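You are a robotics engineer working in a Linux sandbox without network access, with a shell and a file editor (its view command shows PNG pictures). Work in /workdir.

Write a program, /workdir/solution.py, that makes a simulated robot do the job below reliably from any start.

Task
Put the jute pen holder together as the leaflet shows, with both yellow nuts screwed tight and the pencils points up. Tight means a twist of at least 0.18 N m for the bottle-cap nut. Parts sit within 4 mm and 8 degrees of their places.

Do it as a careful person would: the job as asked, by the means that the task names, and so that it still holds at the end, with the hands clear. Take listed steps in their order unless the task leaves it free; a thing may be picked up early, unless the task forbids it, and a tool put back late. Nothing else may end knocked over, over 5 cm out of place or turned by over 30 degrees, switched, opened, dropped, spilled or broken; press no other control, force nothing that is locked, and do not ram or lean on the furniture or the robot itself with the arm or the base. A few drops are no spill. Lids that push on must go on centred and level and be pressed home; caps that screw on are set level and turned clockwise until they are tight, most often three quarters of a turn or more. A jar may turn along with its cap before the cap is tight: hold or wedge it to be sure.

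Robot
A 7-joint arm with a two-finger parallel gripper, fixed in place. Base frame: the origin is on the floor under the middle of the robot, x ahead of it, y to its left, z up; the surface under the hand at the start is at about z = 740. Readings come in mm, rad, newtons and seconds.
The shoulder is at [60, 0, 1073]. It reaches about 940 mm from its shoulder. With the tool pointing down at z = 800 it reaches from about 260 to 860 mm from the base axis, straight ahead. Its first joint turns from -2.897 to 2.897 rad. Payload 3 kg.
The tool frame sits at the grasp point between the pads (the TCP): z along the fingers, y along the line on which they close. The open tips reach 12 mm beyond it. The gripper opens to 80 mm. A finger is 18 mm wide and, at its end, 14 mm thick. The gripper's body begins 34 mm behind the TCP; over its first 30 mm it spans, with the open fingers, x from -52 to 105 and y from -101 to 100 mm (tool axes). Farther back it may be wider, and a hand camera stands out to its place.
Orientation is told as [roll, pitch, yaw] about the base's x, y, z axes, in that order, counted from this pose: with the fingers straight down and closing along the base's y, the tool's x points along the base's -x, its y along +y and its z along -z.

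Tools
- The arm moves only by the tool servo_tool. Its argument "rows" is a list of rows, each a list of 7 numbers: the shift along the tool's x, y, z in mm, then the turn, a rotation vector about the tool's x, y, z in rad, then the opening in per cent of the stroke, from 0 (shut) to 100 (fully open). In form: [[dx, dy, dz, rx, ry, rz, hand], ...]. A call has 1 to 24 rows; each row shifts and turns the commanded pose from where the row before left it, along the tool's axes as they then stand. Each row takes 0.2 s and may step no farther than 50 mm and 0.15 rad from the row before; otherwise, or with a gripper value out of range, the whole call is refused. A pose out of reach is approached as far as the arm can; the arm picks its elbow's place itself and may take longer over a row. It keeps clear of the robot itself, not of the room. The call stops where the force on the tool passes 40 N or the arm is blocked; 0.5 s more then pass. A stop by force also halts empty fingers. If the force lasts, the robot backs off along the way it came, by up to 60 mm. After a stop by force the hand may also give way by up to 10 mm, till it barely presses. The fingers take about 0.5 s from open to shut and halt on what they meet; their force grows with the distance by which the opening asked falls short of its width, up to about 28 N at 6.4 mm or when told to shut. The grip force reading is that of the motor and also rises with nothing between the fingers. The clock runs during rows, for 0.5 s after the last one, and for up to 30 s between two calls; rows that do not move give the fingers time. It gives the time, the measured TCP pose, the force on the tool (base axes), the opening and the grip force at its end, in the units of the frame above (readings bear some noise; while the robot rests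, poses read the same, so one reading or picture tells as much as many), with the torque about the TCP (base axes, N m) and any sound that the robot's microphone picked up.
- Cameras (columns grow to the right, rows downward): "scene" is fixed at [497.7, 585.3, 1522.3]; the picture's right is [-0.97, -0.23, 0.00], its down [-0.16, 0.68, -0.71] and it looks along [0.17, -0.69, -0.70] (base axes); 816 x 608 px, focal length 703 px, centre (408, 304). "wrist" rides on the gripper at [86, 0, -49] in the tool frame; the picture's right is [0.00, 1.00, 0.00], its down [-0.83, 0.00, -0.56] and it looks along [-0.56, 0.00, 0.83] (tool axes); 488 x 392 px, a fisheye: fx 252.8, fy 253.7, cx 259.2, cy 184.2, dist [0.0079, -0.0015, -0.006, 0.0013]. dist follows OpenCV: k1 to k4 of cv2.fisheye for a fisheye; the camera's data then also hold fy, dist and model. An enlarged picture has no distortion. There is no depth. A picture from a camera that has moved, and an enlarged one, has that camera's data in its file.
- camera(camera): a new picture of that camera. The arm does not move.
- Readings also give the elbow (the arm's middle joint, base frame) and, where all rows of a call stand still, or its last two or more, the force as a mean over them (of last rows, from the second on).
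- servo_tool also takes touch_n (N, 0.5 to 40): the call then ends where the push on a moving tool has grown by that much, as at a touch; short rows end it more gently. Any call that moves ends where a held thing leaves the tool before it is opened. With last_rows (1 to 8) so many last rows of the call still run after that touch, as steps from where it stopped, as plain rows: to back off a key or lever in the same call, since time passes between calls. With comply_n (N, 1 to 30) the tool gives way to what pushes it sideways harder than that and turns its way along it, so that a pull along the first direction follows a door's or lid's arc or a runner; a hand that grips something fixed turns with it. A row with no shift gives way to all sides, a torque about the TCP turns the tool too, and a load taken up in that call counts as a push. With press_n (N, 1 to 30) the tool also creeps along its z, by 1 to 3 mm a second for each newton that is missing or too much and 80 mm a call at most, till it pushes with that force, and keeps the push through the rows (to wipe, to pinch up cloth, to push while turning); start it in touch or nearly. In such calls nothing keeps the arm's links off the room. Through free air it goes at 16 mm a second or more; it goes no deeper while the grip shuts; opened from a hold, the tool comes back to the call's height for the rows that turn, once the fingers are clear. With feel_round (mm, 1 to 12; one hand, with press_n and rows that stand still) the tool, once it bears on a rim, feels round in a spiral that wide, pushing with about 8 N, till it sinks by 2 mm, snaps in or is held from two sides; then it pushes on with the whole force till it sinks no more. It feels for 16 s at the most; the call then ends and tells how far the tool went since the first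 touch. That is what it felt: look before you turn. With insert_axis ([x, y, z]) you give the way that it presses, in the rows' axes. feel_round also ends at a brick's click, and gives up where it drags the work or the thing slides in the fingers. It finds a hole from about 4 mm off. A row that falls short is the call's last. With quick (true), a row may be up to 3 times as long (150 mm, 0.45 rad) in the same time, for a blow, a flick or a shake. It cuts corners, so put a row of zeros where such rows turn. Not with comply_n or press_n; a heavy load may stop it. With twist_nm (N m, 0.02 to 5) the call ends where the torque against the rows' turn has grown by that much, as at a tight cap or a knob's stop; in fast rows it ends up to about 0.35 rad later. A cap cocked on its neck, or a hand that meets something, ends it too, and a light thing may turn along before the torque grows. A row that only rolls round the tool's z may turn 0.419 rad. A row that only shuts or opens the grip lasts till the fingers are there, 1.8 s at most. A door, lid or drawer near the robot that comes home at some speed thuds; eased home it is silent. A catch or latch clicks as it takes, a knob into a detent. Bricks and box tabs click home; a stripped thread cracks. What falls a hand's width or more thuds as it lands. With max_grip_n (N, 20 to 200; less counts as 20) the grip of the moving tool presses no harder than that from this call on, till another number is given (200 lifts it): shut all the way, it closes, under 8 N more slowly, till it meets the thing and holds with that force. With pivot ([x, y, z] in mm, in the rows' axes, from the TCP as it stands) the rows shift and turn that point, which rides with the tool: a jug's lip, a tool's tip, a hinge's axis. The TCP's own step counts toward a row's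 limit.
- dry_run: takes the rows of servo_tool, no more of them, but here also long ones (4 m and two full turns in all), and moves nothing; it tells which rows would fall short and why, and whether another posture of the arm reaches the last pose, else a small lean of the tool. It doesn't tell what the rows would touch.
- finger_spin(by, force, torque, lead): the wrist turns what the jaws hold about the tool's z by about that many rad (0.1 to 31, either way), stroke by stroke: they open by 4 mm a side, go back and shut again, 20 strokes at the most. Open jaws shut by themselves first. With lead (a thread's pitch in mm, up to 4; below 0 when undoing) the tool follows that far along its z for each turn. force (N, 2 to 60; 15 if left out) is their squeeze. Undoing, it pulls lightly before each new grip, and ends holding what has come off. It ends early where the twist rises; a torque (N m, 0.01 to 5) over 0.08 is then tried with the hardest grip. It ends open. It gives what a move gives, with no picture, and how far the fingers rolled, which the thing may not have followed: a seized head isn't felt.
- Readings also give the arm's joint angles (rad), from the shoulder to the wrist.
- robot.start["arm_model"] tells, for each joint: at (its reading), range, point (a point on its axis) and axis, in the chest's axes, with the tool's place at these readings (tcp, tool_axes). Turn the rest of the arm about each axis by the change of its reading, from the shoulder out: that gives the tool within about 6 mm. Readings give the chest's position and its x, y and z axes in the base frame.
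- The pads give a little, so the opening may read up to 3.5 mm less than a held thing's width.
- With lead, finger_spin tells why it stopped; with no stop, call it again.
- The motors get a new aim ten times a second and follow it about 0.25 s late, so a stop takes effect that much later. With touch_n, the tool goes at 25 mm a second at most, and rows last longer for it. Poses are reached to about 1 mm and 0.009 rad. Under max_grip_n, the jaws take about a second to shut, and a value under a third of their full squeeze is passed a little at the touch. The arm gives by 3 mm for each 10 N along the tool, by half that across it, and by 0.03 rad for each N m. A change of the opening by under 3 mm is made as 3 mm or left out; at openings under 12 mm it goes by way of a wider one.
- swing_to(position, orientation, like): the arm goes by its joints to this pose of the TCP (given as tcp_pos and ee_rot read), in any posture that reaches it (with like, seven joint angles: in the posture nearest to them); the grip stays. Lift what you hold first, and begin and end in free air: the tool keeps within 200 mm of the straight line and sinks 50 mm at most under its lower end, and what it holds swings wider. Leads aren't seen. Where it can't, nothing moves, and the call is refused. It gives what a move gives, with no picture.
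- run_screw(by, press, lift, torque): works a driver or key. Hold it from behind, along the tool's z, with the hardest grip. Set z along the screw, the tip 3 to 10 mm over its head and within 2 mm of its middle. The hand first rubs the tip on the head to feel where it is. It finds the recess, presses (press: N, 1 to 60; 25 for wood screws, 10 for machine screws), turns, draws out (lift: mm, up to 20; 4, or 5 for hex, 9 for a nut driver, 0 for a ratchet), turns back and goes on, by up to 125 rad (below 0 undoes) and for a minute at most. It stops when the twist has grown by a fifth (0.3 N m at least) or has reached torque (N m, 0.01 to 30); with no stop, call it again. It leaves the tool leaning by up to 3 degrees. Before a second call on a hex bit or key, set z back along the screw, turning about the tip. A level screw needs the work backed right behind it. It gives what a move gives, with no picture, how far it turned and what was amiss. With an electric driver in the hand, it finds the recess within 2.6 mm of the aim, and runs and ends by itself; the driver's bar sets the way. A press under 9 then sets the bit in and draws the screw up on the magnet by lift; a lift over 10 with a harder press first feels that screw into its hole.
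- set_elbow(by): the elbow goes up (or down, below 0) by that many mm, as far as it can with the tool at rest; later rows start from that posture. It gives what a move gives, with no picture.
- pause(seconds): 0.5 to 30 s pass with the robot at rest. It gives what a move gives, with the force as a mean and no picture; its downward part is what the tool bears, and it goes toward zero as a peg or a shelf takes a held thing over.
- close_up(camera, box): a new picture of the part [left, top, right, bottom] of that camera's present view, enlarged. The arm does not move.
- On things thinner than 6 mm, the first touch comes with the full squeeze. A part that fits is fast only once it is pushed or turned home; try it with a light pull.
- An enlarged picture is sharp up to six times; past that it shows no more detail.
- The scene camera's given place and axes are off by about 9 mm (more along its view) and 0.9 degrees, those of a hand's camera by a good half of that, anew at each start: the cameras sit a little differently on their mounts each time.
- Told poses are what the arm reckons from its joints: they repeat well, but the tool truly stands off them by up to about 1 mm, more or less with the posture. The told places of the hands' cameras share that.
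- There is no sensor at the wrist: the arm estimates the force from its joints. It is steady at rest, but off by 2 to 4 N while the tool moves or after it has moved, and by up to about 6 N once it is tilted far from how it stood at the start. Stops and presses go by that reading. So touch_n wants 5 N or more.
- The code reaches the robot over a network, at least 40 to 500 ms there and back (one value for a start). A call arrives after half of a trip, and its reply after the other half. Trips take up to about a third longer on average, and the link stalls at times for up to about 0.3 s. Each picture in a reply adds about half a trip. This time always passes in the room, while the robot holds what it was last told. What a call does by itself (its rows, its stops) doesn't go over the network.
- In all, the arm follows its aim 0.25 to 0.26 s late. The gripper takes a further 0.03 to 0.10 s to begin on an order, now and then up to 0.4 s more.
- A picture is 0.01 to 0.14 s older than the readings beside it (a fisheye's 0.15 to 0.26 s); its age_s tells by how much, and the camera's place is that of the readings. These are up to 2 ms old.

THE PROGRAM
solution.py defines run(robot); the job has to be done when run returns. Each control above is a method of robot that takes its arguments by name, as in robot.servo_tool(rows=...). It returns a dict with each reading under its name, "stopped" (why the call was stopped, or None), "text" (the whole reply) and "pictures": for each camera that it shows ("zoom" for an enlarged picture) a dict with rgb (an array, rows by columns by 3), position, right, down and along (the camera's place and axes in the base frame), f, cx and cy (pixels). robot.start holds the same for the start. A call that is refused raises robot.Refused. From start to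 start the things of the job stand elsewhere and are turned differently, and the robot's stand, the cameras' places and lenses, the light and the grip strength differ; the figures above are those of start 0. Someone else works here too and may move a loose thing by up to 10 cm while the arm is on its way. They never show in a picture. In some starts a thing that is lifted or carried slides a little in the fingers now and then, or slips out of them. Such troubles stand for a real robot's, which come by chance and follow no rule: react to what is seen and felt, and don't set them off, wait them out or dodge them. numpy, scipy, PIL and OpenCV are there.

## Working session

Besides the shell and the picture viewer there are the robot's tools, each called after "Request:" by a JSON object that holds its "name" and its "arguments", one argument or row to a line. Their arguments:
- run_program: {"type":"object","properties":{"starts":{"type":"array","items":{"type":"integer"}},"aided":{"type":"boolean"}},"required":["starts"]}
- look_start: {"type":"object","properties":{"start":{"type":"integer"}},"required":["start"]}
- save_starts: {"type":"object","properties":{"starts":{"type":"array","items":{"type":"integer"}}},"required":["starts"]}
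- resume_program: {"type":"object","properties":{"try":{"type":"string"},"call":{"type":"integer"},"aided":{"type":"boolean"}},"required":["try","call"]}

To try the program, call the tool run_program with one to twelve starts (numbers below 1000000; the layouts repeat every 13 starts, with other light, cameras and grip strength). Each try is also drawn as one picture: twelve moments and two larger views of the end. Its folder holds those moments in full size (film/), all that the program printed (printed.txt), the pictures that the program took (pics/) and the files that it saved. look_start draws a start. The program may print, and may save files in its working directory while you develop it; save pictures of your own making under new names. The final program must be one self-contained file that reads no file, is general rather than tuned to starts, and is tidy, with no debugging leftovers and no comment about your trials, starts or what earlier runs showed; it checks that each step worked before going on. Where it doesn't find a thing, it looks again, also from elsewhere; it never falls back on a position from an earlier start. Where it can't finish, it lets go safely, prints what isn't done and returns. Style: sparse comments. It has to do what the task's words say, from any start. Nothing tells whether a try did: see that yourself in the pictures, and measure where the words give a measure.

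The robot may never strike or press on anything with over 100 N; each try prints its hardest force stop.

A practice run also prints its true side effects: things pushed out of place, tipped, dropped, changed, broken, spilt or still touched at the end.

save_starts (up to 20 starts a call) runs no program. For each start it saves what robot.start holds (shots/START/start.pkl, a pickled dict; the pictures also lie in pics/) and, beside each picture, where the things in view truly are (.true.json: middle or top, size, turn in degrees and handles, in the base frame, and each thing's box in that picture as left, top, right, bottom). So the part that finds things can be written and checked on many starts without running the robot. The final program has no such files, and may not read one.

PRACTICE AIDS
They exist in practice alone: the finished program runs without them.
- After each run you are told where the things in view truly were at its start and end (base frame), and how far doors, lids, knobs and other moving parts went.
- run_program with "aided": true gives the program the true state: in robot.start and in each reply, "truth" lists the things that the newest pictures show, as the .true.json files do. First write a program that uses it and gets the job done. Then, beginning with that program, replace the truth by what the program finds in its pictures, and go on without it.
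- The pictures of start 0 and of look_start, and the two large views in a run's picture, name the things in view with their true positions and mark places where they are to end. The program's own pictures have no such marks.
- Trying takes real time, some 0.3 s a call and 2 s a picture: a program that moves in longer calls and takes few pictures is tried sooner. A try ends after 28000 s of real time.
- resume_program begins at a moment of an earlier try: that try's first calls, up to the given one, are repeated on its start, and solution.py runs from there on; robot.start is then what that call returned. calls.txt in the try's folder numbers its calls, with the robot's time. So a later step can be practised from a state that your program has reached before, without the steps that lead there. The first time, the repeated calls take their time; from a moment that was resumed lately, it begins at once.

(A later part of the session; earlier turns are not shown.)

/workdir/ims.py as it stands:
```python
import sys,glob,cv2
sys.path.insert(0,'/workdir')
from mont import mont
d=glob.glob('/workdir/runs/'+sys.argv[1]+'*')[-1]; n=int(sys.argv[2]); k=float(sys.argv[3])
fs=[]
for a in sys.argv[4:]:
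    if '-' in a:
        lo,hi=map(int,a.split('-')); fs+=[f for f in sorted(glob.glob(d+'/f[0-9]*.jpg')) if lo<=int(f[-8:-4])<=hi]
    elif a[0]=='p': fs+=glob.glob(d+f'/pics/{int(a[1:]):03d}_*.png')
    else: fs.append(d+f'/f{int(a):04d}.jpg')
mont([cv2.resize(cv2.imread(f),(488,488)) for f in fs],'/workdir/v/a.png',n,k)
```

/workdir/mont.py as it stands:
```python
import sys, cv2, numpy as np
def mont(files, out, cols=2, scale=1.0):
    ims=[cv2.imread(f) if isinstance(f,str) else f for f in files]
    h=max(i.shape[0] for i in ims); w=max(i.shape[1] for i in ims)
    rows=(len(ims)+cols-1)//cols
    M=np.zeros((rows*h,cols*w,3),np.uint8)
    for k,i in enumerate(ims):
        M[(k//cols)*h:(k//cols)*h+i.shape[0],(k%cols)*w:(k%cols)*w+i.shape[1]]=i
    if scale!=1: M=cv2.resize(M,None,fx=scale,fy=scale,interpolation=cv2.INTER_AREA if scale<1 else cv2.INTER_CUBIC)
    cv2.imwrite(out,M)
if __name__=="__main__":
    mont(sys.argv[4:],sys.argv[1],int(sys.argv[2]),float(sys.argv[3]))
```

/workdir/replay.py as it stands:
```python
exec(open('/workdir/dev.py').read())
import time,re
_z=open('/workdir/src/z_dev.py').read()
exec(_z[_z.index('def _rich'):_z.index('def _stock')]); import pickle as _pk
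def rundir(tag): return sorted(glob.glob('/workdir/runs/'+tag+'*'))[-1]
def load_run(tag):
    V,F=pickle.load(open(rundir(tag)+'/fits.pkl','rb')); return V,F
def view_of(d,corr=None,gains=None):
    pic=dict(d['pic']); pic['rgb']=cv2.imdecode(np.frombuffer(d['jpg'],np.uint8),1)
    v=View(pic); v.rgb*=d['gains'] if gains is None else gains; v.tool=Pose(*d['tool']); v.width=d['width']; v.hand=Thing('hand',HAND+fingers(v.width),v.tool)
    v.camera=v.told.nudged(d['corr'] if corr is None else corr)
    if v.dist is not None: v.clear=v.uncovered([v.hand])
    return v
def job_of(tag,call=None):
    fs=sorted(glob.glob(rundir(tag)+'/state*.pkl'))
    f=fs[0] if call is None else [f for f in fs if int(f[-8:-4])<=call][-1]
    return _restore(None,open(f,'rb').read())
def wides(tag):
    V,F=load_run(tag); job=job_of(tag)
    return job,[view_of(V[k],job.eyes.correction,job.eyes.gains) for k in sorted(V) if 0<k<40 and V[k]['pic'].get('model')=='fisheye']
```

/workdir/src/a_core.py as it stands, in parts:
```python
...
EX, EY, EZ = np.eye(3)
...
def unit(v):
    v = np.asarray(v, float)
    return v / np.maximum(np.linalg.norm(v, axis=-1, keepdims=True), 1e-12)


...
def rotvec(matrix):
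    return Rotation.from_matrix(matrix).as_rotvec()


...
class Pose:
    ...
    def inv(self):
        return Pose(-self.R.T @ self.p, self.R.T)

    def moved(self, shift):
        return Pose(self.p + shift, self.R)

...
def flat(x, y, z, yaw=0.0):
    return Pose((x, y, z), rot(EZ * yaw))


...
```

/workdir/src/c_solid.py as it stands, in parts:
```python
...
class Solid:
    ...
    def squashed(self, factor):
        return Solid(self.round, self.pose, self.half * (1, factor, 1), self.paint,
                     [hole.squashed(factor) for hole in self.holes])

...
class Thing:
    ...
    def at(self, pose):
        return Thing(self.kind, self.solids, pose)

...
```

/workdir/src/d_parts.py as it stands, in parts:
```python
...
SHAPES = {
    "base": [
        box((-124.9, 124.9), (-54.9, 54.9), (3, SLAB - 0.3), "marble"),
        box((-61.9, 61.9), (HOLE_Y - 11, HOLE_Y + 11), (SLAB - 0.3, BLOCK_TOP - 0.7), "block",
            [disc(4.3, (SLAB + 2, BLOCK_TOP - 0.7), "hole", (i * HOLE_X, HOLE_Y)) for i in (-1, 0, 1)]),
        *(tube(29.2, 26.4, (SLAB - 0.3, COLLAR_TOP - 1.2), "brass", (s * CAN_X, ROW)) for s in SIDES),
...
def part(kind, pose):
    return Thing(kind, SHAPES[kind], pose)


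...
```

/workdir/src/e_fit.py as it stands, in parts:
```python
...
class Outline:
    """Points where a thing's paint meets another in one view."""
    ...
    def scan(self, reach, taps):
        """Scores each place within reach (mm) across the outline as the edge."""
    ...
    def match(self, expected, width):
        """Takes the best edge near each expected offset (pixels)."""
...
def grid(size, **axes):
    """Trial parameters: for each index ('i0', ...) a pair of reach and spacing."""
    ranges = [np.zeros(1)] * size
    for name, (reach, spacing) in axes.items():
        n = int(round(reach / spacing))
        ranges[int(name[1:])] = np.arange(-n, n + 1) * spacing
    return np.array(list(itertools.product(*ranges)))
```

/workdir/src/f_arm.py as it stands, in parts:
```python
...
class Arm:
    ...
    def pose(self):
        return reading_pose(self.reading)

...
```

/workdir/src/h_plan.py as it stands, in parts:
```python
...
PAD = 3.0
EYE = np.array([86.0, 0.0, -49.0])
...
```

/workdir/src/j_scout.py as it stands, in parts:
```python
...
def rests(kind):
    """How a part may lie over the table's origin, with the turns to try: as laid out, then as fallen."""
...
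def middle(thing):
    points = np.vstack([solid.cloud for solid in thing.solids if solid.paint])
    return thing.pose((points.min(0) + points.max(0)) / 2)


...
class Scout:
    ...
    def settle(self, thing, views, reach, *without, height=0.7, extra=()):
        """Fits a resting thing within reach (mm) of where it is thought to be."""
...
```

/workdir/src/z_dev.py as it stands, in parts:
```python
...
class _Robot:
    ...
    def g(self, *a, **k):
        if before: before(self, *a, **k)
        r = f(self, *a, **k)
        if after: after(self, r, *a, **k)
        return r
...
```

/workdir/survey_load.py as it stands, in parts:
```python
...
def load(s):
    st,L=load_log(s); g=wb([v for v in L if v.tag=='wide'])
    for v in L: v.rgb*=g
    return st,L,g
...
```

```bash
cd /workdir && awk '{c=substr($0,2,4)+0} c>=215' runs/017_start4/log.txt | cut -c1-150 | grep -v "STATE\|sight (66\|fit base\|truth err" | awk '!/fit nut .* sh 0.9/' | head -90; tail -12 runs/017_start4/log.txt | cut -c1-150
```

```text
[ 215  351.5]       grip (40,) -> 40.1 0.1 F [0.7, -1.5, 0.7]
[ 218  354.2]     fit yoke           sh 0.79 d [ 0.5  -0.22  0.57] deg [-0.1  0.3 -0. ] 0.2s
[ 218  354.2]   traced True
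[ 218  354.2] === STEP fit the nut [105.  16.  60.]
[ 218  354.2]   plan c0.0+0.0 w30 at [ 0.  0. 11.] tilt -0 pick hd 105 roll 0 op 44 rm 18.8 slack 216
[ 223  361.1]     fit nut            sh 1.00 d [0.2  0.51 0.6 ] deg [-0. -0. -0.] 0.0s
[ 225  365.3]       move ok err [-0.34 -0.27 -0.29] mrad [2. 5. 0.] F [0.6, -0.3, -0.4] touch
[ 226  366.6]       grip (16,) -> 29.3 26.9 F [0.5, -0.2, -0.4]
[ 228  369.3]   taken width 29.3
[ 228  369.3]   put seat [105.  16.  60.] c0.1 hd 120 op 38 rm 6.3 lift 0
[ 238  382.1]       move STOP err [-0.05  0.43  5.63] mrad [ 3.  5. -4.] F [0.1, 0.1, 1.3] touch
[ 243  388.6]       move STOP err [-0.13 -0.73  0.35] mrad [2. 4. 7.] F [-1.0, 0.8, -0.4] touch
[ 248  395.0]       move STOP err [-0.02  0.96  6.61] mrad [-1. -1. -1.] F [-0.2, -0.3, -0.4] touch
[ 253  401.6]       move STOP err [-0.25 -0.34  0.39] mrad [-2. -1. -1.] F [-0.4, -1.5, -0.2] touch
[ 258  408.0]       move STOP err [0.26 0.27 6.45] mrad [ 0. -1. -1.] F [0.8, 0.6, 0.4] touch
[ 263  414.0]       move STOP err [ 0.14 -0.01  6.57] mrad [ 7. -2.  7.] F [0.9, -0.7, -0.1] touch
[ 268  420.0]       move STOP err [0.23 0.28 6.61] mrad [-1.  4. -1.] F [0.9, 0.2, 0.6] touch
[ 273  426.5]       move STOP err [0.34 0.74 0.52] mrad [ 2. -3.  7.] F [0.7, -0.1, 0.3] touch
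[ 278  433.1]       move STOP err [ 0.14 -0.26  6.22] mrad [-3.  1.  4.] F [0.2, -0.7, 0.9] touch
[ 279  434.7] !!! SETBACK the nut does not pass the base
[ 280  437.3]       move ok err [ 0.06 -0.13 -0.15] mrad [0. 0. 0.] F [1.1, 0.7, -0.9] touch
[ 280  437.3] === STEP fit the nut [105.  16.  60.]
[ 280  437.3]   put seat [105.  16.  60.] c0.1 hd 120 op 38 rm 4.9 lift 0
[ 282  438.8]     fit nut            sh 1.00 d [-0.16 -0.   -0.  ] deg [ 0.  -0.1 -0. ] 0.0s
[ 287  445.9]       move STOP err [-0.03  0.46  5.71] mrad [ 4. -2. -6.] F [0.6, -1.0, 0.9] touch
[ 292  453.1]       move ok err [-0.06 -0.3   0.45] mrad [-2.  3.  2.] F [0.8, -0.8, 2.5] touch
[ 293  453.1]   passed foot 61.6
[ 294  454.7]       move STOP err [-0.07 -0.32  2.63] mrad [8. 0. 2.] F [0.7, -0.3, 0.8] touch
[ 294  454.7]   lowered foot 61.6 F [0.7, -0.3, 0.8]
[ 295  456.4]       grip (38,) -> 38.2 0.0 F [0.4, -0.3, 0.5]
[ 298  459.4]     fit nut            sh 1.00 d [ 0.03 -0.16  0.73] deg [-0.5  0.2 -0. ] 0.0s
[ 298  459.4]   traced True
[ 298  459.4] === STEP tighten the nut [105.  16.  57.]
[ 298  459.4]   strokes c2.1 hd -130 tilt 10 op 38 rm 4.4 stroke 140
[ 304  487.0]       move ok err [ 0.07 -0.62  0.07] mrad [ 0.  1. -2.] F [0.7, -0.7, -0.4] touch
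[ 307  494.8]       move ok err [-0.28 -0.38  0.77] mrad [ 6. -2.  2.] F [2.1, -1.4, -1.6] T [0.21, 0.02, -0.14]
[ 311  507.5]       move ok err [0.22 0.02 0.16] mrad [ 1. -1. -1.] F [0.6, -0.2, 0.4] T [-0.06, 0.11, -0.16]
[ 315  521.0]       move ok err [-0.28 -0.18 -0.05] mrad [-3. -3.  1.] F [0.8, -0.6, -1.2] T [-0.22, -0.2, -0.15]
[ 319  533.6]       move ok err [-0.38 -0.58  1.04] mrad [-2.  0. -2.] F [1.6, -2.0, 3.7] T [0.07, 0.15, -0.11]
[ 323  546.5]       move ok err [ 0.12 -0.08  0.93] mrad [-0.  0. -6.] F [1.8, 1.8, 0.7] T [0.11, 0.12, -0.06]
[ 327  559.5]       move ok err [-0.88 -0.68  0.32] mrad [-2. -3. -2.] F [-1.3, -2.4, -0.2] T [-0.04, 0.21, -0.17]
[ 331  572.4]       move ok err [-0.18 -0.38 -0.09] mrad [ 1. -2.  6.] F [-0.6, -0.1, 0.1] T [-0.02, -0.1, -0.22]
[ 335  585.1]       move ok err [-1.18 -0.58  0.59] mrad [ 1. -1. -2.] F [-0.9, -1.0, 0.8] T [-0.07, 0.23, -0.07]
[ 339  597.8]       move ok err [-0.18 -0.38  0.37] mrad [ 4. -2. -1.] F [1.1, -0.6, -0.7] T [0.01, -0.02, -0.12]
[ 343  611.6]       move ok err [0.22 0.12 0.97] mrad [ 4. -2. -8.] F [0.5, -3.4, -0.1] T [-0.09, 0.05, -0.09]
[ 347  624.1]       move ok err [-0.18 -0.28  0.67] mrad [-1.  1. -6.] F [3.7, -4.1, -1.1] T [-0.01, -0.08, -0.12]
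[ 351  636.8]       move ok err [ 0.22 -0.18 -0.03] mrad [ 0. -4. -8.] F [4.0, -0.5, 0.4] T [-0.11, 0.18, -0.17]
[ 355  649.4]       move ok err [ 0.32 -0.08  0.17] mrad [ 2. -1. -1.] F [2.1, -0.4, 1.0] T [-0.21, -0.06, -0.3]
[ 359  653.4]     fit nut            sh 1.00 d [ 0.03 -0.62  0.19] deg [-0.6  0.2  0. ] 0.0s
[ 359  653.4]   tight after 1822
[ 359  653.4] === STEP fit the nut [-105.   16.   60.]
[ 359  653.4]   plan c0.3+0.1 w30 at [ 0.  0. 13.] tilt 18 pick hd 166 roll -0 op 44 rm 22.9 slack 90
[ 364  662.4]     fit nut            sh 1.00 d [1.25 0.89 0.72] deg [-0. -0. -0.] 0.0s
[ 366  666.6]       move ok err [ 0.16  0.18 -0.37] mrad [3. 1. 7.] F [2.5, -2.4, -0.1] touch
[ 367  667.8]       grip (16,) -> 29.3 26.5 F [2.5, -2.3, 0.0]
[ 369  670.6]   taken width 29.3
[ 369  670.6]   put seat [-105.   16.   60.] c0.3 hd 50 op 38 rm 6.7 lift 0
[ 369  670.6] !!! SETBACK no free way was found
[ 371  677.9]       move ok err [0.4 0.8 0.6] mrad [0. 0. 0.] F [1.9, -3.1, -0.6] touch
[ 371  677.9] === STEP fit the nut [-105.   16.   60.]
[ 371  677.9]   put seat [-105.   16.   60.] c0.3 hd 50 op 38 rm 6.7 lift 0
[ 371  677.9] !!! SETBACK no free way was found
[ 373  685.1]       move ok err [-0.2  0.2  2.3] mrad [0. 0. 0.] F [1.4, -1.2, -0.2] touch
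[ 373  685.1] === STEP fit the nut [-105.   16.   60.]
[ 373  685.1]   put seat [-105.   16.   60.] c0.3 hd 50 op 38 rm 6.7 lift 0
[ 373  685.1] !!! SETBACK no free way was found
[ 375  692.4]       move ok err [-0.1  0.5  1.2] mrad [0. 0. 0.] F [0.9, -1.4, -0.6] touch
[ 375  692.4] === STEP fit the nut [-105.   16.   60.]
[ 375  692.4]   put seat [-261.35 -210.76    0.  ] c0.0 hd 140 op 38 rm 25.0 lift 0
[ 375  692.4] !!! SETBACK no free way was found
[ 377  697.7]       move ok err [ -0.2  -2.6 -45.5] mrad [ 1.  0. -2.] F [2.4, -1.0, 1.1] touch
[ 377  697.7] === STEP fit the nut [-105.   16.   60.]
[ 377  697.7]   put seat [-261.35 -210.76    0.  ] c0.0 hd 140 op 38 rm 25.0 lift 0
[ 377  697.7] !!! SETBACK no free way was found
[ 377  697.7] === STEP fit the nut [-105.   16.   60.]
[ 377  697.7]   put seat [-261.35 -210.76    0.  ] c0.0 hd 140 op 38 rm 25.0 lift 0
[ 377  697.7] !!! SETBACK no free way was found
[ 377  697.7] === STEP fit the nut [-105.   16.   60.]
[ 377  697.7]   put seat [-261.35 -210.76    0.  ] c0.0 hd 140 op 38 rm 25.0 lift 0
[ 377  697.7] !!! SETBACK no free way was found
[ 377  697.7] === STEP fit the nut [-105.   16.   60.]
[ 377  697.7]   put seat [-261.35 -210.76    0.  ] c0.0 hd 140 op 38 rm 25.0 lift 0
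[ 377  697.7] !!! SETBACK no free way was found
[ 377  697.7] === STEP fit the nut [-105.   16.   60.]
[ 377  697.7]   put seat [-261.35 -210.76    0.  ] c0.0 hd 140 op 38 rm 25.0 lift 0
[ 377  697.7] !!! SETBACK no free way was found
[ 377  697.7] === STEP fit the nut [-105.   16.   60.]
[ 377  697.7]   put seat [-261.35 -210.76    0.  ] c0.0 hd 140 op 38 rm 25.0 lift 0
[ 377  697.7] !!! SETBACK no free way was found
[ 377  697.7] === STEP fit the nut [-105.   16.   60.]
[ 377  697.7] STATE nut
[ 377  697.7]   put seat [-261.35 -210.76    0.  ] c0.0 hd 140 op 38 rm 25.0 lift 0
[ 377  697.7] !!! SETBACK no free way was found
[ 377  697.7] === STEP fit the nut [-105.   16.   60.]
[ 377  697.7] STATE nut
[ 377  697.7]   put seat [-261.35 -210.76    0.  ] c0.0 hd 140 op 38 rm 25.0 lift 0
[ 377  697.7] !!! SETBACK no free way was found
[ 377  697.7]   put seat [-261.35 -210.76    0.  ] c0.0 hd 140 op 38 rm 25.0 lift 0
[ 377  697.7] !!! SETBACK no free way was found
[ 382  725.0]       move STOP err [ 1.5  -4.   15.91] mrad [0. 0. 2.] F [1.2, -1.1, 0.2] touch
[ 383  726.1]       grip (44,) -> 44.2 0.1 F [1.2, -1.1, -0.2]
[ 384  729.6]       move ok err [ 0.2 -0.1 -0.1] mrad [0. 0. 0.] F [0.9, -2.5, -1.9] touch
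```

View /workdir/runs/017_start4/film.png

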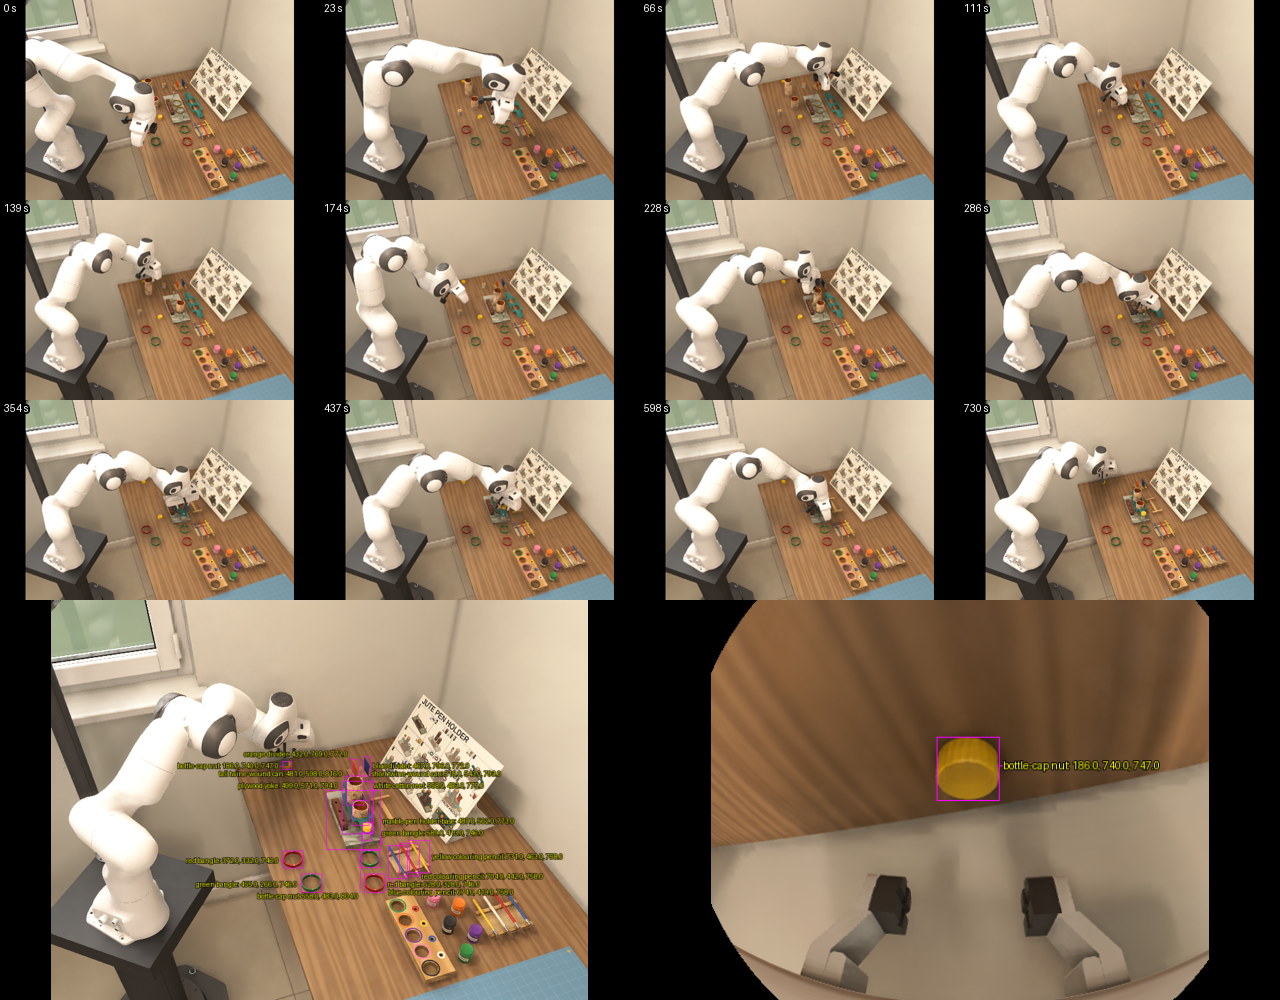

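```bash
cd /workdir && ls runs/017_start4 | grep -v "^f0\|^state"; cat runs/017_start4/printed.txt | tail -20 | cut -c1-300; ls shots/4 shots/4/pics; python - <<'E'
import json,glob
for f in glob.glob('/workdir/shots/4/pics/*scene*.true.json'):
    d=json.load(open(f)); 
    for t in (d if isinstance(d,list) else d.get('things',d)):
        if 'nut' in str(t) or 'reel' in str(t): print(t)
E
grep -n "nut" runs/017_start4/log.txt | grep -c . ; awk '{c=substr($0,2,4)+0} c>=296 && c<=303 || c==359' runs/017_start4/log.txt | cut -c1-140; cat exp2.py
```

```text
calls.txt
film
film.png
fits.pkl
log.txt
pics
printed.txt
solution.py
Trying to fit the reel: the reel sticks on its way down.
Trying to fit the reel: the reel sticks on its way down.
Trying to fit the nut: the nut does not pass the base.
Trying to fit the nut: no free way was found.
Trying to fit the nut: no free way was found.
Trying to fit the nut: no free way was found.
Trying to fit the nut: no free way was found.
Trying to fit the nut: no free way was found.
Trying to fit the nut: no free way was found.
Trying to fit the nut: no free way was found.
Trying to fit the nut: no free way was found.
Trying to fit the nut: no free way was found.
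Trying to fit the nut: no free way was found.
Trying to fit the nut: no free way was found.
Trying to fit the nut: no free way was found.
Trying to fit the nut: no free way was found.
Trying to fit the nut: no free way was found.
calls 384 clock 729.6 left 11 setbacks 18
shots/4:
pics
start.pkl

shots/4/pics:
000_scene.json
000_scene.png
000_scene.true.json
000_wrist.json
000_wrist.png
000_wrist.true.json
{'name': 'white cotton reel', 'centre': [283.0, 441.0, 757.0], 'size': [27.0, 27.0, 34.0], 'yaw': 63.0, 'tilt': 0, 'foot_top_z': [740.0, 774.0]}
{'name': 'white cotton reel', 'centre': [341.0, 744.0, 757.0], 'size': [27.0, 27.0, 34.0], 'yaw': -2.0, 'tilt': 0, 'foot_top_z': [740.0, 774.0], 'box': [415, 251, 426, 270]}
{'name': 'bottle-cap nut', 'centre': [185.0, 744.0, 747.0], 'size': [30.0, 30.0, 15.0], 'yaw': -125.0, 'tilt': 0, 'foot_top_z': [740.0, 755.0], 'box': [352, 243, 362, 250]}
55
[ 298  459.4]     fit nut            sh 1.00 d [ 0.03 -0.16  0.73] deg [-0.5  0.2 -0. ] 0.0s
[ 298  459.4]   traced True
[ 298  459.4] === STEP tighten the nut [105.  16.  57.]
[ 298  459.4] STATE nut
[ 298  459.4]   strokes c2.1 hd -130 tilt 10 op 38 rm 4.4 stroke 140
[ 302  482.7]     fit nut            sh 0.99 d [-0.06  0.19  0.47] deg [-0. -0. -0.] 0.0s
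[ 359  653.4]     fit nut            sh 1.00 d [ 0.03 -0.62  0.19] deg [-0.6  0.2  0. ] 0.0s
[ 359  653.4]   tight after 1822
[ 359  653.4] === STEP fit the nut [-105.   16.   60.]
[ 359  653.4] STATE nut
[ 359  653.4]   plan c0.3+0.1 w30 at [ 0.  0. 13.] tilt 18 pick hd 166 roll -0 op 44 rm 22.9 slack 90

import pickle
def run(robot):
    arm=Arm(robot); eyes=Eyes(arm); log=[]
    tr={t['name']:t for t in robot.start['truth']}
    def keep(tag,v):
        log.append((tag,v.rgb.astype(np.uint8),v.told.p,v.told.R,v.f,v.centre,v.dist,{k:x for k,x in arm.reading.items() if k not in('pictures','truth')}))
    Y=np.array(tr['plywood yoke']['centre']); b=tr['marble pen holder base']; B=flat(*b['centre'][:2],740,b['yaw']*DEG)
    S=arm.kin.shoulder; az=np.arctan2(Y[1]-S[1],Y[0]-S[0])
    def go(G):
        a=np.arctan2(G.p[1]-S[1],G.p[0]-S[0])
        q=arm.kin.solve(G,[a,0,0,2.1,0,1.0,np.clip(wrap(a-(G*Pose(R=DOWN)).yaw+.78)-.78,-3.6,2)])
        if q is None: print('no ik',G.p); return False
        q0=arm.joints; n=int(np.abs(q-q0).max()/0.11)+1
        arm.move(*[arm.kin.forward(q0+(q-q0)*i/n)[0] for i in range(1,n)],G,step=49,turn=.149)
        print(np.round(G.p),'err',np.round(arm.pose.p-G.p,1),np.round(arm.joints-q,2),arm.reading['stopped'],arm.reading['clock'])
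        if np.abs(arm.joints-q).max()>.3:
            ok=arm.swing(G,q); print(' swing',ok,np.round(arm.pose.p-G.p,1),np.round(arm.joints-q,2),arm.reading['clock'])
        return True
    for r,da in ((450,-10),(430,-40),(620,-18),(620,12),(450,18)):
        a=az+da*DEG; R=tool_axes(a,-20*DEG); c=eyes.camera(Pose(R=R))
        if go(Pose(np.array([S[0]+r*np.cos(a),S[1]+r*np.sin(a),1120])-c.p,R)): keep('wide',eyes.wide())
    a=np.arctan2(B.p[1]-S[1],B.p[0]-S[0])
    for yaw,tilt,dist in ((0,-20,270),(0,18,250),(-70,0,240),(70,0,240),(160,0,240)):
        if go(eyes.looking_at(B((0,0,25)),tool_axes(a+yaw*DEG,tilt*DEG),dist,8*DEG)):
            for u in (-65,65): keep('base',eyes.zoom(B((u,0,25)),80))
    for w in (80,30):
        arm.grip(w)
        for s in SIDES: keep('finger',eyes.zoom(arm.pose((0,s*(w/2+7),2)),17))
    pickle.dump(log,open('log.pkl','wb'))
```

```bash
cd /workdir && cat > t_hand.py <<'E'
exec(open('/workdir/replay.py').read())
def others_of(os_): return [Thing(k,SHAPES[k],Pose(p,R)) for k,p,R in os_ if k in SHAPES]
for tag in sys.argv[1:]:
    V,F=load_run(tag); last=None; dr=None
    for call,kind,(p,R),(fp,fR),sigma,others,a,k in F:
        if tuple(sigma)[:2]!=(2,0.4): 
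            if tuple(sigma)[3]==1e-3 and kind!='base': dr=None
            continue
        v=view_of(V[call]); 
        if dr is None or last!=kind: dr=v.tool.inv()*Pose(p,R); n=0; print(tag,kind,'tilt',round(np.degrees(np.arcsin(-dr.inv().R[2,0]))))
        last=kind; n+=1
        if n>4: continue
        th=part(kind,v.tool*dr); pads=v.tool*Pose(EZ*PAD)
        if kind.endswith('can'): th.solids=[s.squashed(min(1,(v.width+.3)/50)) for s in th.solids]
        seen,sh=match(th,[v],pads,(6,0.4,6,0.015,0.1,0.015),others_of(others),grid(6,i0=(9,1),i2=(9,1),i4=(.18,.02)),step=1.0)
        d=pads.inv()*seen.pose*th.pose.inv()*pads
        ray=unit(EZ*PAD-EYE); lat=np.cross(EY,ray)
        print(f'   {call:4d} sh {sh:.2f} along {d.p@ray:5.2f} lat {d.p@lat:5.2f} y {d.p[1]:5.2f} deg',np.degrees(rotvec(d.R)).round(1))
E
OMP_NUM_THREADS=1 python t_hand.py 017_start0 017_start4 2>&1 | head -150
```

```text
017_start0 short can tilt 18
     75 sh 0.88 along  1.16 lat  1.31 y  0.04 deg [-0.2  1.9  0. ]
     77 sh 0.95 along  0.05 lat  0.92 y -0.10 deg [-0.4  0.3 -0.1]
     81 sh 0.93 along  0.36 lat  0.73 y -0.07 deg [-0.3 -0.1  0. ]
017_start0 tall can tilt 10
    108 sh 0.98 along  1.19 lat  0.39 y  0.06 deg [-0.1  0.6  0.2]
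    110 sh 0.96 along  0.88 lat  0.41 y  0.04 deg [-0.2  0.4  0.2]
    114 sh 0.96 along  0.86 lat  0.39 y  0.04 deg [-0.2  0.3  0.2]
017_start0 reel tilt -10
    133 sh 0.92 along -0.86 lat  0.17 y  0.04 deg [-0.2 -1.7 -0.1]
    135 sh 0.80 along -1.18 lat  0.25 y -0.03 deg [-0.2 -1.6 -0. ]
    139 sh 0.79 along -1.15 lat  0.27 y -0.04 deg [-0.1 -1.4 -0. ]
017_start0 reel tilt 10
    160 sh 0.72 along -0.43 lat  0.28 y -0.03 deg [-0.1 -3.2  0. ]
    162 sh 0.75 along -0.32 lat  0.27 y  0.06 deg [-0.2 -3.2  0. ]
    166 sh 0.77 along -0.67 lat  0.28 y -0.07 deg [ 0.1 -3.2 -0. ]
017_start0 yoke tilt 8
    187 sh 0.71 along  1.31 lat -0.22 y  0.17 deg [ 0.1 -0.1  0. ]
    189 sh 0.72 along  1.39 lat -0.33 y  0.16 deg [ 0.1 -0.  -0. ]
017_start0 yoke tilt 8
    193 sh 0.76 along -0.09 lat -0.03 y -0.00 deg [-0.   0.1 -0. ]
    195 sh 0.80 along -0.34 lat -0.04 y  0.04 deg [ 0.1  0.1 -0.1]
017_start0 yoke tilt 8
    198 sh 0.79 along -0.15 lat  0.10 y -0.04 deg [-0.2 -0.   0. ]
    199 sh 0.80 along  0.04 lat  0.03 y -0.04 deg [-0.2  0.   0.1]
    203 sh 0.57 along -2.72 lat  1.24 y  0.02 deg [ 0.  -0.  -0.1]
017_start0 nut tilt 0
    220 sh 0.97 along -1.33 lat -0.23 y -0.03 deg [-0.3 -1.  -0. ]
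    222 sh 0.96 along -1.77 lat -0.25 y -0.05 deg [ 0.  -0.6 -0. ]
    227 sh 0.92 along -1.79 lat -0.28 y -0.05 deg [ 0.1 -0.1 -0. ]
    232 sh 0.95 along -1.81 lat -0.29 y -0.06 deg [ 0.1  0.2 -0. ]
017_start0 nut tilt -10
    444 sh 0.95 along -0.63 lat -0.27 y  0.20 deg [ 0.1 -1.4  0. ]
    446 sh 0.95 along -0.91 lat -0.25 y  0.06 deg [-0.1 -0.6 -0. ]
    451 sh 0.95 along -1.05 lat -0.29 y  0.03 deg [-0.1 -0.4 -0. ]
    455 sh 0.88 along  0.94 lat -0.12 y  0.03 deg [-0.  -4.1 -0. ]
017_start0 red bangle tilt -10
    549 sh 0.93 along -0.12 lat -0.18 y -0.03 deg [-0.1 -0.5 -0. ]
    551 sh 0.88 along -0.22 lat -0.19 y -0.02 deg [-0.2 -0.5 -0. ]
017_start0 red bangle tilt -11
    555 sh 0.82 along  0.37 lat  0.08 y -0.07 deg [-0.  -0.5 -0. ]
017_start0 green bangle tilt -10
    576 sh 0.92 along -0.54 lat -0.32 y -0.07 deg [-0.1 -0.7 -0. ]
    578 sh 0.85 along -0.59 lat -0.40 y  0.00 deg [-0.1 -0.8 -0. ]
017_start0 green bangle tilt -11
    582 sh 0.70 along  2.46 lat  0.62 y -0.08 deg [-0.1 -0.8 -0. ]
017_start0 green bangle tilt -10
    603 sh 0.94 along  0.32 lat -0.08 y -0.04 deg [ 0.1 -0.6  0. ]
    605 sh 0.90 along  0.18 lat -0.14 y -0.02 deg [ 0.1 -0.5  0. ]
017_start0 green bangle tilt -11
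    609 sh 0.92 along  0.70 lat  0.15 y -0.04 deg [-0.  -0.8 -0. ]
017_start0 red bangle tilt -10
    630 sh 0.83 along -0.03 lat  0.01 y -0.04 deg [ 0.4 -0.5  0.1]
    632 sh 0.75 along -0.16 lat -0.04 y  0.02 deg [ 0.4 -0.5  0.1]
017_start0 red bangle tilt -11
    636 sh 0.64 along  2.70 lat  0.36 y -0.08 deg [-0.1 -0.3 -0. ]
017_start0 orange divider tilt 18
    657 sh 0.89 along -2.81 lat -2.08 y -0.06 deg [-0.  -1.8 -0. ]
    659 sh 0.98 along -2.15 lat  2.54 y -0.08 deg [ 0.1  1.1 -0. ]
017_start0 orange divider tilt 17
    663 sh 0.90 along -1.79 lat  1.46 y  0.01 deg [-0.   0.7 -0.2]
017_start0 blue divider tilt -38
    686 sh 0.96 along  0.15 lat -0.13 y  0.01 deg [ 0.1 -0.2  0.2]
    688 sh 0.97 along  0.04 lat -0.14 y  0.05 deg [ 0.2 -0.3  0.3]
    692 sh 0.81 along  0.15 lat -0.14 y  0.02 deg [ 0.1 -0.2  0.2]
    694 sh 0.69 along  0.11 lat -0.14 y  0.02 deg [ 0.1 -0.2  0.2]
017_start0 red pencil tilt 54
    718 sh 0.81 along  1.04 lat  3.16 y  0.12 deg [ 0.1 -5.1 -0.1]
    720 sh 0.83 along  0.72 lat  1.30 y  0.10 deg [ 0.2 -1.5 -0.2]
    725 sh 0.83 along  1.67 lat  1.10 y  0.14 deg [ 0.3  0.8 -0.4]
    730 sh 0.82 along  1.43 lat  1.05 y  0.13 deg [ 0.3  0.7 -0.4]
017_start0 yellow pencil tilt 54
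    756 sh 0.90 along  2.65 lat  2.25 y  0.16 deg [ 0.1 -0.5 -0.1]
    758 sh 0.86 along -0.79 lat -0.96 y -0.03 deg [-0.   0.3 -0. ]
    763 sh 0.84 along -0.90 lat -1.37 y -0.03 deg [-0.   0.5  0. ]
    767 sh 0.87 along -1.52 lat -0.65 y -0.06 deg [-0.1  1.   0.1]
017_start0 blue pencil tilt 70
    788 sh 0.76 along  2.05 lat  1.51 y  0.14 deg [ 0. -1.  0.]
    790 sh 0.87 along -1.08 lat -0.93 y -0.03 deg [ 0.  -0.6 -0. ]
    795 sh 0.81 along -1.20 lat -0.99 y -0.03 deg [ 0.   0.1 -0.1]
    799 sh 0.83 along -1.83 lat -1.53 y -0.05 deg [ 0.1  0.2 -0.2]
017_start4 short can tilt 0
     66 sh 0.99 along  1.53 lat  0.83 y -0.14 deg [-0.4  0.3 -0.2]
     68 sh 0.99 along  1.32 lat  0.83 y -0.15 deg [-0.4  0.1 -0. ]
     72 sh 0.99 along  1.24 lat  0.86 y -0.15 deg [-0.5  0.  -0. ]
017_start4 tall can tilt 0
     89 sh 0.98 along  0.91 lat  0.89 y -0.24 deg [ 0.1 -0.2  0. ]
     91 sh 0.99 along  0.72 lat  0.91 y -0.24 deg [ 0.1 -0.3  0.1]
     95 sh 0.99 along  0.78 lat  0.89 y -0.24 deg [ 0.1 -0.4  0.1]
017_start4 reel tilt 18
    114 sh 0.76 along  0.15 lat  0.20 y -0.18 deg [-0.  -3.3 -0. ]
    116 sh 0.68 along -0.72 lat  0.40 y -0.25 deg [-0. -3. -0.]
    120 sh 0.73 along -0.31 lat  0.33 y -0.24 deg [-0.  -3.1 -0. ]
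    126 sh 0.73 along  0.16 lat  0.17 y -0.18 deg [-0.1 -3.6  0. ]
017_start4 reel tilt 18
    158 sh 0.75 along  1.19 lat  0.23 y -0.17 deg [ 0.1 -4.1 -0. ]
    160 sh 0.79 along  0.62 lat  0.41 y -0.10 deg [-0.2 -3.4  0.1]
    164 sh 0.75 along  1.17 lat  0.37 y -0.02 deg [-0.4 -3.3  0.1]
    169 sh 0.75 along  0.84 lat  0.19 y -0.13 deg [ 0.1 -3.6 -0. ]
017_start4 yoke tilt 0
    196 sh 0.75 along  0.54 lat  0.37 y -0.77 deg [ 0.3  0.  -0.6]
    198 sh 0.76 along  0.45 lat  0.39 y -0.78 deg [ 0.3  0.  -0.6]
017_start4 yoke tilt 0
    202 sh 0.82 along  0.16 lat  0.05 y -0.01 deg [ 0.  -0.1  0. ]
    204 sh 0.82 along  0.05 lat -0.00 y  0.01 deg [0. 0. 0.]
017_start4 yoke tilt 0
    208 sh 0.85 along -0.07 lat  0.04 y -0.04 deg [-0.1  0.   0. ]
    209 sh 0.86 along -0.03 lat  0.01 y -0.03 deg [-0. -0.  0.]
    213 sh 0.74 along  0.01 lat  0.06 y -0.03 deg [-0.1 -0.   0.1]
017_start4 nut tilt 0
    233 sh 0.96 along -0.96 lat -0.16 y -0.11 deg [ 0.1 -1.   0. ]
    235 sh 0.93 along -1.38 lat -0.18 y -0.15 deg [ 0.1 -0.5  0. ]
    240 sh 0.95 along -1.32 lat -0.17 y -0.16 deg [ 0.  -0.2  0. ]
    245 sh 0.95 along -1.41 lat -0.20 y -0.16 deg [ 0.1 -0.6  0. ]
```

```bash
cd /workdir && cat > t_false.py <<'E'
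exec(open('/workdir/replay.py').read())
def others_of(os_): return [Thing(k,SHAPES[k],Pose(p,R)) for k,p,R in os_ if k in SHAPES]
def measures(v,th,oth):
    o=Outline(v,v.camera,th,[v.hand,*oth],1.5)
    if len(o.uv)<10: return None
    o.scan(0.8,14); o.match(np.zeros(len(o.uv)),0.3)
    near=np.abs(o.offset/o.scale)<np.hypot(.4,.8/o.scale)
    own=np.where(o.foreign,'',o.paints)
    out=[]
    for thr in (.12,.2,.3):
        ok=near&(o.weight>thr); g={p:ok[(own==p).any(1)].mean() for p in set(own.ravel())-{''} if (own==p).any(1).mean()>.15}
        out+=[ok.mean(),min(g.values())]
    return out
rows=[]; rng=np.random.default_rng(0)
sc=object.__new__(Scout)
for tag in sys.argv[1:]:
    V,F=load_run(tag); done=set()
    for call,kind,(p,R),(fp,fR),sigma,others,a,k in F:
        if tuple(sigma)[:2]!=(10,10) or call in done or V[call]['pic'].get('model')=='fisheye': continue
        done.add(call); v=view_of(V[call]); oth=others_of(others)
        class W: 
            def around(s,*a): return oth
        sc.world=W()
        th=part(kind,Pose(p,R)); seen,sh=sc.settle(th,[v],10); m=measures(v,seen,oth)
        if m: rows.append((tag,call,kind,'true',m))
        if p[2]>775: continue
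        c=middle(th); z=p[2]-rests(kind)[0][0].p[2]
        for kb in ('short can','tall can','reel','nut','red bangle','yellow pencil','orange divider'):
            for sh_ in ((0,0,0),(28,0,0),(-28,0,0),(0,28,0)):
                if (kb==kind)==(sh_==(0,0,0)) or (kb!=kind and rng.random()<.4): continue
                t2=part(kb,flat(c[0],c[1],z,rng.random()*6).moved(sh_)*rests(kb)[0][0])
                if kb==kind: t2=th.at(th.pose.moved(sh_))
                seen,sh=sc.settle(t2,[v],10); m=measures(v,seen,oth)
                if m: rows.append((tag,call,kb,'shift' if kb==kind else 'on '+kind,m))
pickle.dump(rows,open('false.pkl','wb'))
for r in rows:
    if r[3]=='true': print(r[:3],np.round(r[4],2))
print()
for r in sorted(rows,key=lambda r:-r[4][0]):
    if r[3]!='true' and r[4][0]>.33: print(r[:4],np.round(r[4],2))
E
OMP_NUM_THREADS=1 python t_false.py 017_start0 017_start4 017_start1 2>&1 | cut -c1-120 | head -120
```

```text
('017_start0', 65, 'short can') [0.98 0.98 0.98 0.98 0.98 0.98]
('017_start0', 91, 'tall can') [0.94 0.94 0.94 0.94 0.94 0.94]
('017_start0', 98, 'tall can') [0.96 0.96 0.96 0.96 0.96 0.96]
('017_start0', 123, 'reel') [0.95 0.88 0.95 0.88 0.95 0.88]
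('017_start0', 150, 'reel') [0.84 0.67 0.83 0.67 0.78 0.67]
('017_start0', 177, 'yoke') [0.82 0.82 0.82 0.82 0.81 0.81]
('017_start0', 213, 'nut') [1. 1. 1. 1. 1. 1.]
('017_start0', 368, 'nut') [1.   1.   1.   1.   0.85 0.85]
('017_start0', 434, 'nut') [1. 1. 1. 1. 1. 1.]
('017_start0', 465, 'nut') [1.   1.   1.   1.   0.96 0.96]
('017_start0', 539, 'red bangle') [0.96 0.96 0.95 0.95 0.93 0.93]
('017_start0', 566, 'green bangle') [0.9  0.9  0.89 0.89 0.89 0.89]
('017_start0', 593, 'green bangle') [0.84 0.84 0.83 0.83 0.82 0.82]
('017_start0', 620, 'red bangle') [0.89 0.89 0.87 0.87 0.85 0.85]
('017_start0', 647, 'orange divider') [1.   1.   0.95 0.95 0.84 0.84]
('017_start0', 674, 'blue divider') [1.   1.   0.99 0.99 0.98 0.98]
('017_start0', 708, 'red pencil') [0.98 0.91 0.98 0.91 0.98 0.91]
('017_start0', 745, 'yellow pencil') [0.95 0.94 0.94 0.94 0.93 0.93]
('017_start0', 777, 'blue pencil') [0.97 0.85 0.97 0.85 0.97 0.85]
('017_start4', 59, 'short can') [0.94 0.94 0.93 0.93 0.92 0.92]
('017_start4', 79, 'tall can') [1. 1. 1. 1. 1. 1.]
('017_start4', 104, 'reel') [0.83 0.65 0.83 0.65 0.78 0.61]
('017_start4', 148, 'reel') [0.83 0.65 0.82 0.65 0.77 0.6 ]
('017_start4', 186, 'yoke') [0.85 0.85 0.85 0.85 0.85 0.85]
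('017_start4', 223, 'nut') [1. 1. 1. 1. 1. 1.]
('017_start4', 302, 'nut') [1.   1.   0.91 0.91 0.8  0.8 ]
('017_start4', 364, 'nut') [1. 1. 1. 1. 1. 1.]
('017_start1', 65, 'short can') [0.53 0.   0.4  0.   0.24 0.  ]
('017_start1', 67, 'short can') [0.56 0.   0.39 0.   0.22 0.  ]
('017_start1', 72, 'short can') [0.53 0.   0.38 0.   0.22 0.  ]
('017_start1', 77, 'short can') [0.53 0.01 0.38 0.01 0.22 0.  ]
('017_start1', 82, 'short can') [0.5  0.   0.35 0.   0.22 0.  ]
('017_start1', 87, 'short can') [0.53 0.   0.41 0.   0.26 0.  ]
('017_start1', 92, 'short can') [0.53 0.   0.39 0.   0.23 0.  ]
('017_start1', 97, 'short can') [0.54 0.   0.42 0.   0.23 0.  ]
('017_start1', 102, 'short can') [0.52 0.   0.35 0.   0.17 0.  ]
('017_start1', 107, 'short can') [0.52 0.   0.34 0.   0.17 0.  ]
('017_start1', 112, 'short can') [0.5  0.   0.37 0.   0.15 0.  ]
('017_start1', 114, 'short can') [0.5  0.   0.38 0.   0.21 0.  ]
('017_start1', 116, 'short can') [0.46 0.   0.32 0.   0.12 0.  ]
('017_start1', 118, 'short can') [0.52 0.   0.36 0.   0.16 0.  ]

('017_start4', 59, 'reel', 'on short can') [0.73 0.71 0.55 0.45 0.29 0.18]
('017_start0', 647, 'orange divider', 'shift') [0.73 0.73 0.73 0.73 0.73 0.73]
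('017_start1', 102, 'tall can', 'on short can') [0.69 0.   0.45 0.   0.25 0.  ]
('017_start0', 647, 'orange divider', 'shift') [0.69 0.69 0.69 0.69 0.65 0.65]
('017_start4', 59, 'tall can', 'on short can') [0.67 0.67 0.57 0.57 0.53 0.53]
('017_start1', 72, 'tall can', 'on short can') [0.66 0.   0.49 0.   0.2  0.  ]
('017_start4', 79, 'reel', 'on tall can') [0.63 0.4  0.46 0.21 0.25 0.04]
('017_start4', 148, 'short can', 'on reel') [0.63 0.63 0.32 0.32 0.18 0.18]
('017_start1', 67, 'tall can', 'on short can') [0.62 0.   0.45 0.   0.19 0.  ]
('017_start4', 364, 'short can', 'on nut') [0.62 0.62 0.22 0.22 0.02 0.02]
('017_start1', 82, 'tall can', 'on short can') [0.62 0.   0.42 0.   0.24 0.  ]
('017_start4', 148, 'tall can', 'on reel') [0.62 0.62 0.25 0.25 0.16 0.16]
('017_start0', 647, 'orange divider', 'shift') [0.61 0.61 0.61 0.61 0.54 0.54]
('017_start4', 223, 'short can', 'on nut') [0.61 0.61 0.16 0.16 0.02 0.02]
('017_start1', 107, 'tall can', 'on short can') [0.61 0.   0.39 0.   0.2  0.  ]
('017_start1', 116, 'tall can', 'on short can') [0.6  0.   0.39 0.   0.18 0.  ]
('017_start1', 112, 'tall can', 'on short can') [0.6  0.   0.42 0.   0.18 0.  ]
('017_start1', 77, 'tall can', 'on short can') [0.59 0.   0.42 0.   0.25 0.  ]
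('017_start4', 223, 'tall can', 'on nut') [0.59 0.59 0.15 0.15 0.02 0.02]
('017_start0', 213, 'tall can', 'on nut') [0.59 0.59 0.13 0.13 0.02 0.02]
('017_start1', 65, 'short can', 'shift') [0.58 0.   0.45 0.   0.29 0.  ]
('017_start0', 777, 'tall can', 'on blue pencil') [0.58 0.58 0.42 0.42 0.32 0.32]
('017_start1', 82, 'short can', 'shift') [0.58 0.   0.37 0.   0.18 0.  ]
('017_start1', 87, 'tall can', 'on short can') [0.58 0.   0.42 0.   0.23 0.  ]
('017_start0', 213, 'short can', 'on nut') [0.58 0.58 0.1  0.1  0.01 0.01]
('017_start1', 92, 'tall can', 'on short can') [0.57 0.   0.43 0.   0.18 0.  ]
('017_start1', 77, 'short can', 'shift') [0.57 0.   0.41 0.   0.19 0.  ]
('017_start1', 72, 'short can', 'shift') [0.56 0.   0.41 0.   0.23 0.  ]
('017_start1', 114, 'short can', 'shift') [0.56 0.   0.39 0.   0.18 0.  ]
('017_start0', 539, 'tall can', 'on red bangle') [0.56 0.56 0.4  0.4  0.29 0.29]
('017_start4', 104, 'tall can', 'on reel') [0.56 0.56 0.26 0.26 0.12 0.12]
('017_start1', 67, 'short can', 'shift') [0.55 0.   0.43 0.   0.24 0.  ]
('017_start0', 434, 'short can', 'on nut') [0.53 0.53 0.16 0.16 0.04 0.04]
('017_start4', 104, 'short can', 'on reel') [0.53 0.53 0.25 0.25 0.12 0.12]
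('017_start1', 107, 'short can', 'shift') [0.52 0.   0.33 0.   0.17 0.  ]
('017_start0', 620, 'tall can', 'on red bangle') [0.52 0.52 0.35 0.35 0.23 0.23]
('017_start1', 97, 'short can', 'shift') [0.51 0.   0.39 0.   0.16 0.  ]
('017_start1', 112, 'short can', 'shift') [0.51 0.04 0.35 0.04 0.16 0.01]
('017_start1', 87, 'short can', 'shift') [0.51 0.   0.39 0.   0.15 0.  ]
('017_start0', 434, 'tall can', 'on nut') [0.5  0.5  0.16 0.16 0.04 0.04]
('017_start1', 67, 'short can', 'shift') [0.5  0.   0.32 0.   0.11 0.  ]
('017_start1', 92, 'short can', 'shift') [0.49 0.   0.35 0.   0.17 0.  ]
('017_start0', 98, 'short can', 'on tall can') [0.49 0.   0.49 0.   0.47 0.  ]
('017_start1', 102, 'short can', 'shift') [0.49 0.   0.38 0.   0.17 0.  ]
('017_start1', 65, 'short can', 'shift') [0.49 0.   0.33 0.   0.11 0.  ]
('017_start1', 116, 'short can', 'shift') [0.48 0.01 0.31 0.01 0.14 0.  ]
('017_start1', 118, 'short can', 'shift') [0.48 0.   0.34 0.   0.16 0.  ]
('017_start1', 77, 'short can', 'shift') [0.48 0.24 0.33 0.22 0.16 0.16]
('017_start0', 91, 'short can', 'on tall can') [0.47 0.   0.47 0.   0.46 0.  ]
('017_start4', 79, 'tall can', 'shift') [0.47 0.18 0.4  0.11 0.32 0.03]
('017_start1', 72, 'short can', 'shift') [0.47 0.19 0.33 0.19 0.14 0.13]
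('017_start1', 116, 'short can', 'shift') [0.47 0.23 0.3  0.22 0.14 0.14]
('017_start1', 102, 'short can', 'shift') [0.46 0.23 0.32 0.21 0.14 0.12]
('017_start0', 98, 'tall can', 'shift') [0.46 0.29 0.4  0.18 0.35 0.08]
('017_start1', 97, 'short can', 'shift') [0.46 0.   0.3  0.   0.15 0.  ]
('017_start1', 77, 'short can', 'shift') [0.45 0.   0.28 0.   0.13 0.  ]
('017_start1', 72, 'short can', 'shift') [0.45 0.   0.28 0.   0.09 0.  ]
('017_start1', 82, 'short can', 'shift') [0.45 0.28 0.33 0.27 0.15 0.15]
('017_start1', 118, 'short can', 'shift') [0.45 0.   0.31 0.   0.12 0.  ]
('017_start1', 118, 'short can', 'shift') [0.45 0.2  0.3  0.18 0.14 0.12]
('017_start4', 59, 'short can', 'shift') [0.45 0.3  0.41 0.27 0.31 0.17]
('017_start1', 92, 'short can', 'shift') [0.45 0.   0.33 0.   0.15 0.  ]
('017_start1', 114, 'short can', 'shift') [0.45 0.   0.33 0.   0.15 0.  ]
('017_start1', 114, 'short can', 'shift') [0.44 0.24 0.35 0.22 0.15 0.15]
('017_start1', 112, 'short can', 'shift') [0.44 0.2  0.31 0.18 0.14 0.14]
('017_start1', 116, 'short can', 'shift') [0.44 0.   0.27 0.   0.1  0.  ]
('017_start1', 87, 'short can', 'shift') [0.44 0.   0.29 0.   0.1  0.  ]
('017_start1', 65, 'short can', 'shift') [0.44 0.   0.33 0.   0.21 0.  ]
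('017_start1', 87, 'short can', 'shift') [0.44 0.24 0.31 0.22 0.17 0.17]
('017_start1', 112, 'short can', 'shift') [0.44 0.   0.31 0.   0.12 0.  ]
('017_start1', 102, 'short can', 'shift') [0.43 0.   0.29 0.   0.14 0.  ]
('017_start1', 107, 'short can', 'shift') [0.43 0.2  0.28 0.2  0.13 0.13]
('017_start0', 539, 'short can', 'on red bangle') [0.42 0.   0.32 0.   0.24 0.  ]
('017_start0', 65, 'short can', 'shift') [0.42 0.22 0.33 0.2  0.24 0.17]
('017_start1', 97, 'short can', 'shift') [0.42 0.22 0.28 0.21 0.15 0.15]
('017_start0', 91, 'tall can', 'shift') [0.42 0.28 0.4  0.23 0.34 0.11]
('017_start0', 647, 'short can', 'on orange divider') [0.42 0.01 0.24 0.   0.08 0.  ]
('017_start1', 92, 'short can', 'shift') [0.42 0.22 0.32 0.2  0.16 0.13]
```

```bash
cd /workdir && python ims.py 017_start4 3 1 114 160 235 && cp v/a.png v/b.png && python ims.py 017_start0 3 1 659 720 758 && python -c "
import cv2,numpy as np
cv2.imwrite('/workdir/v/a.png',np.vstack([cv2.imread('/workdir/v/b.png'),cv2.imread('/workdir/v/a.png')]))"
```

```text
(no output)
```

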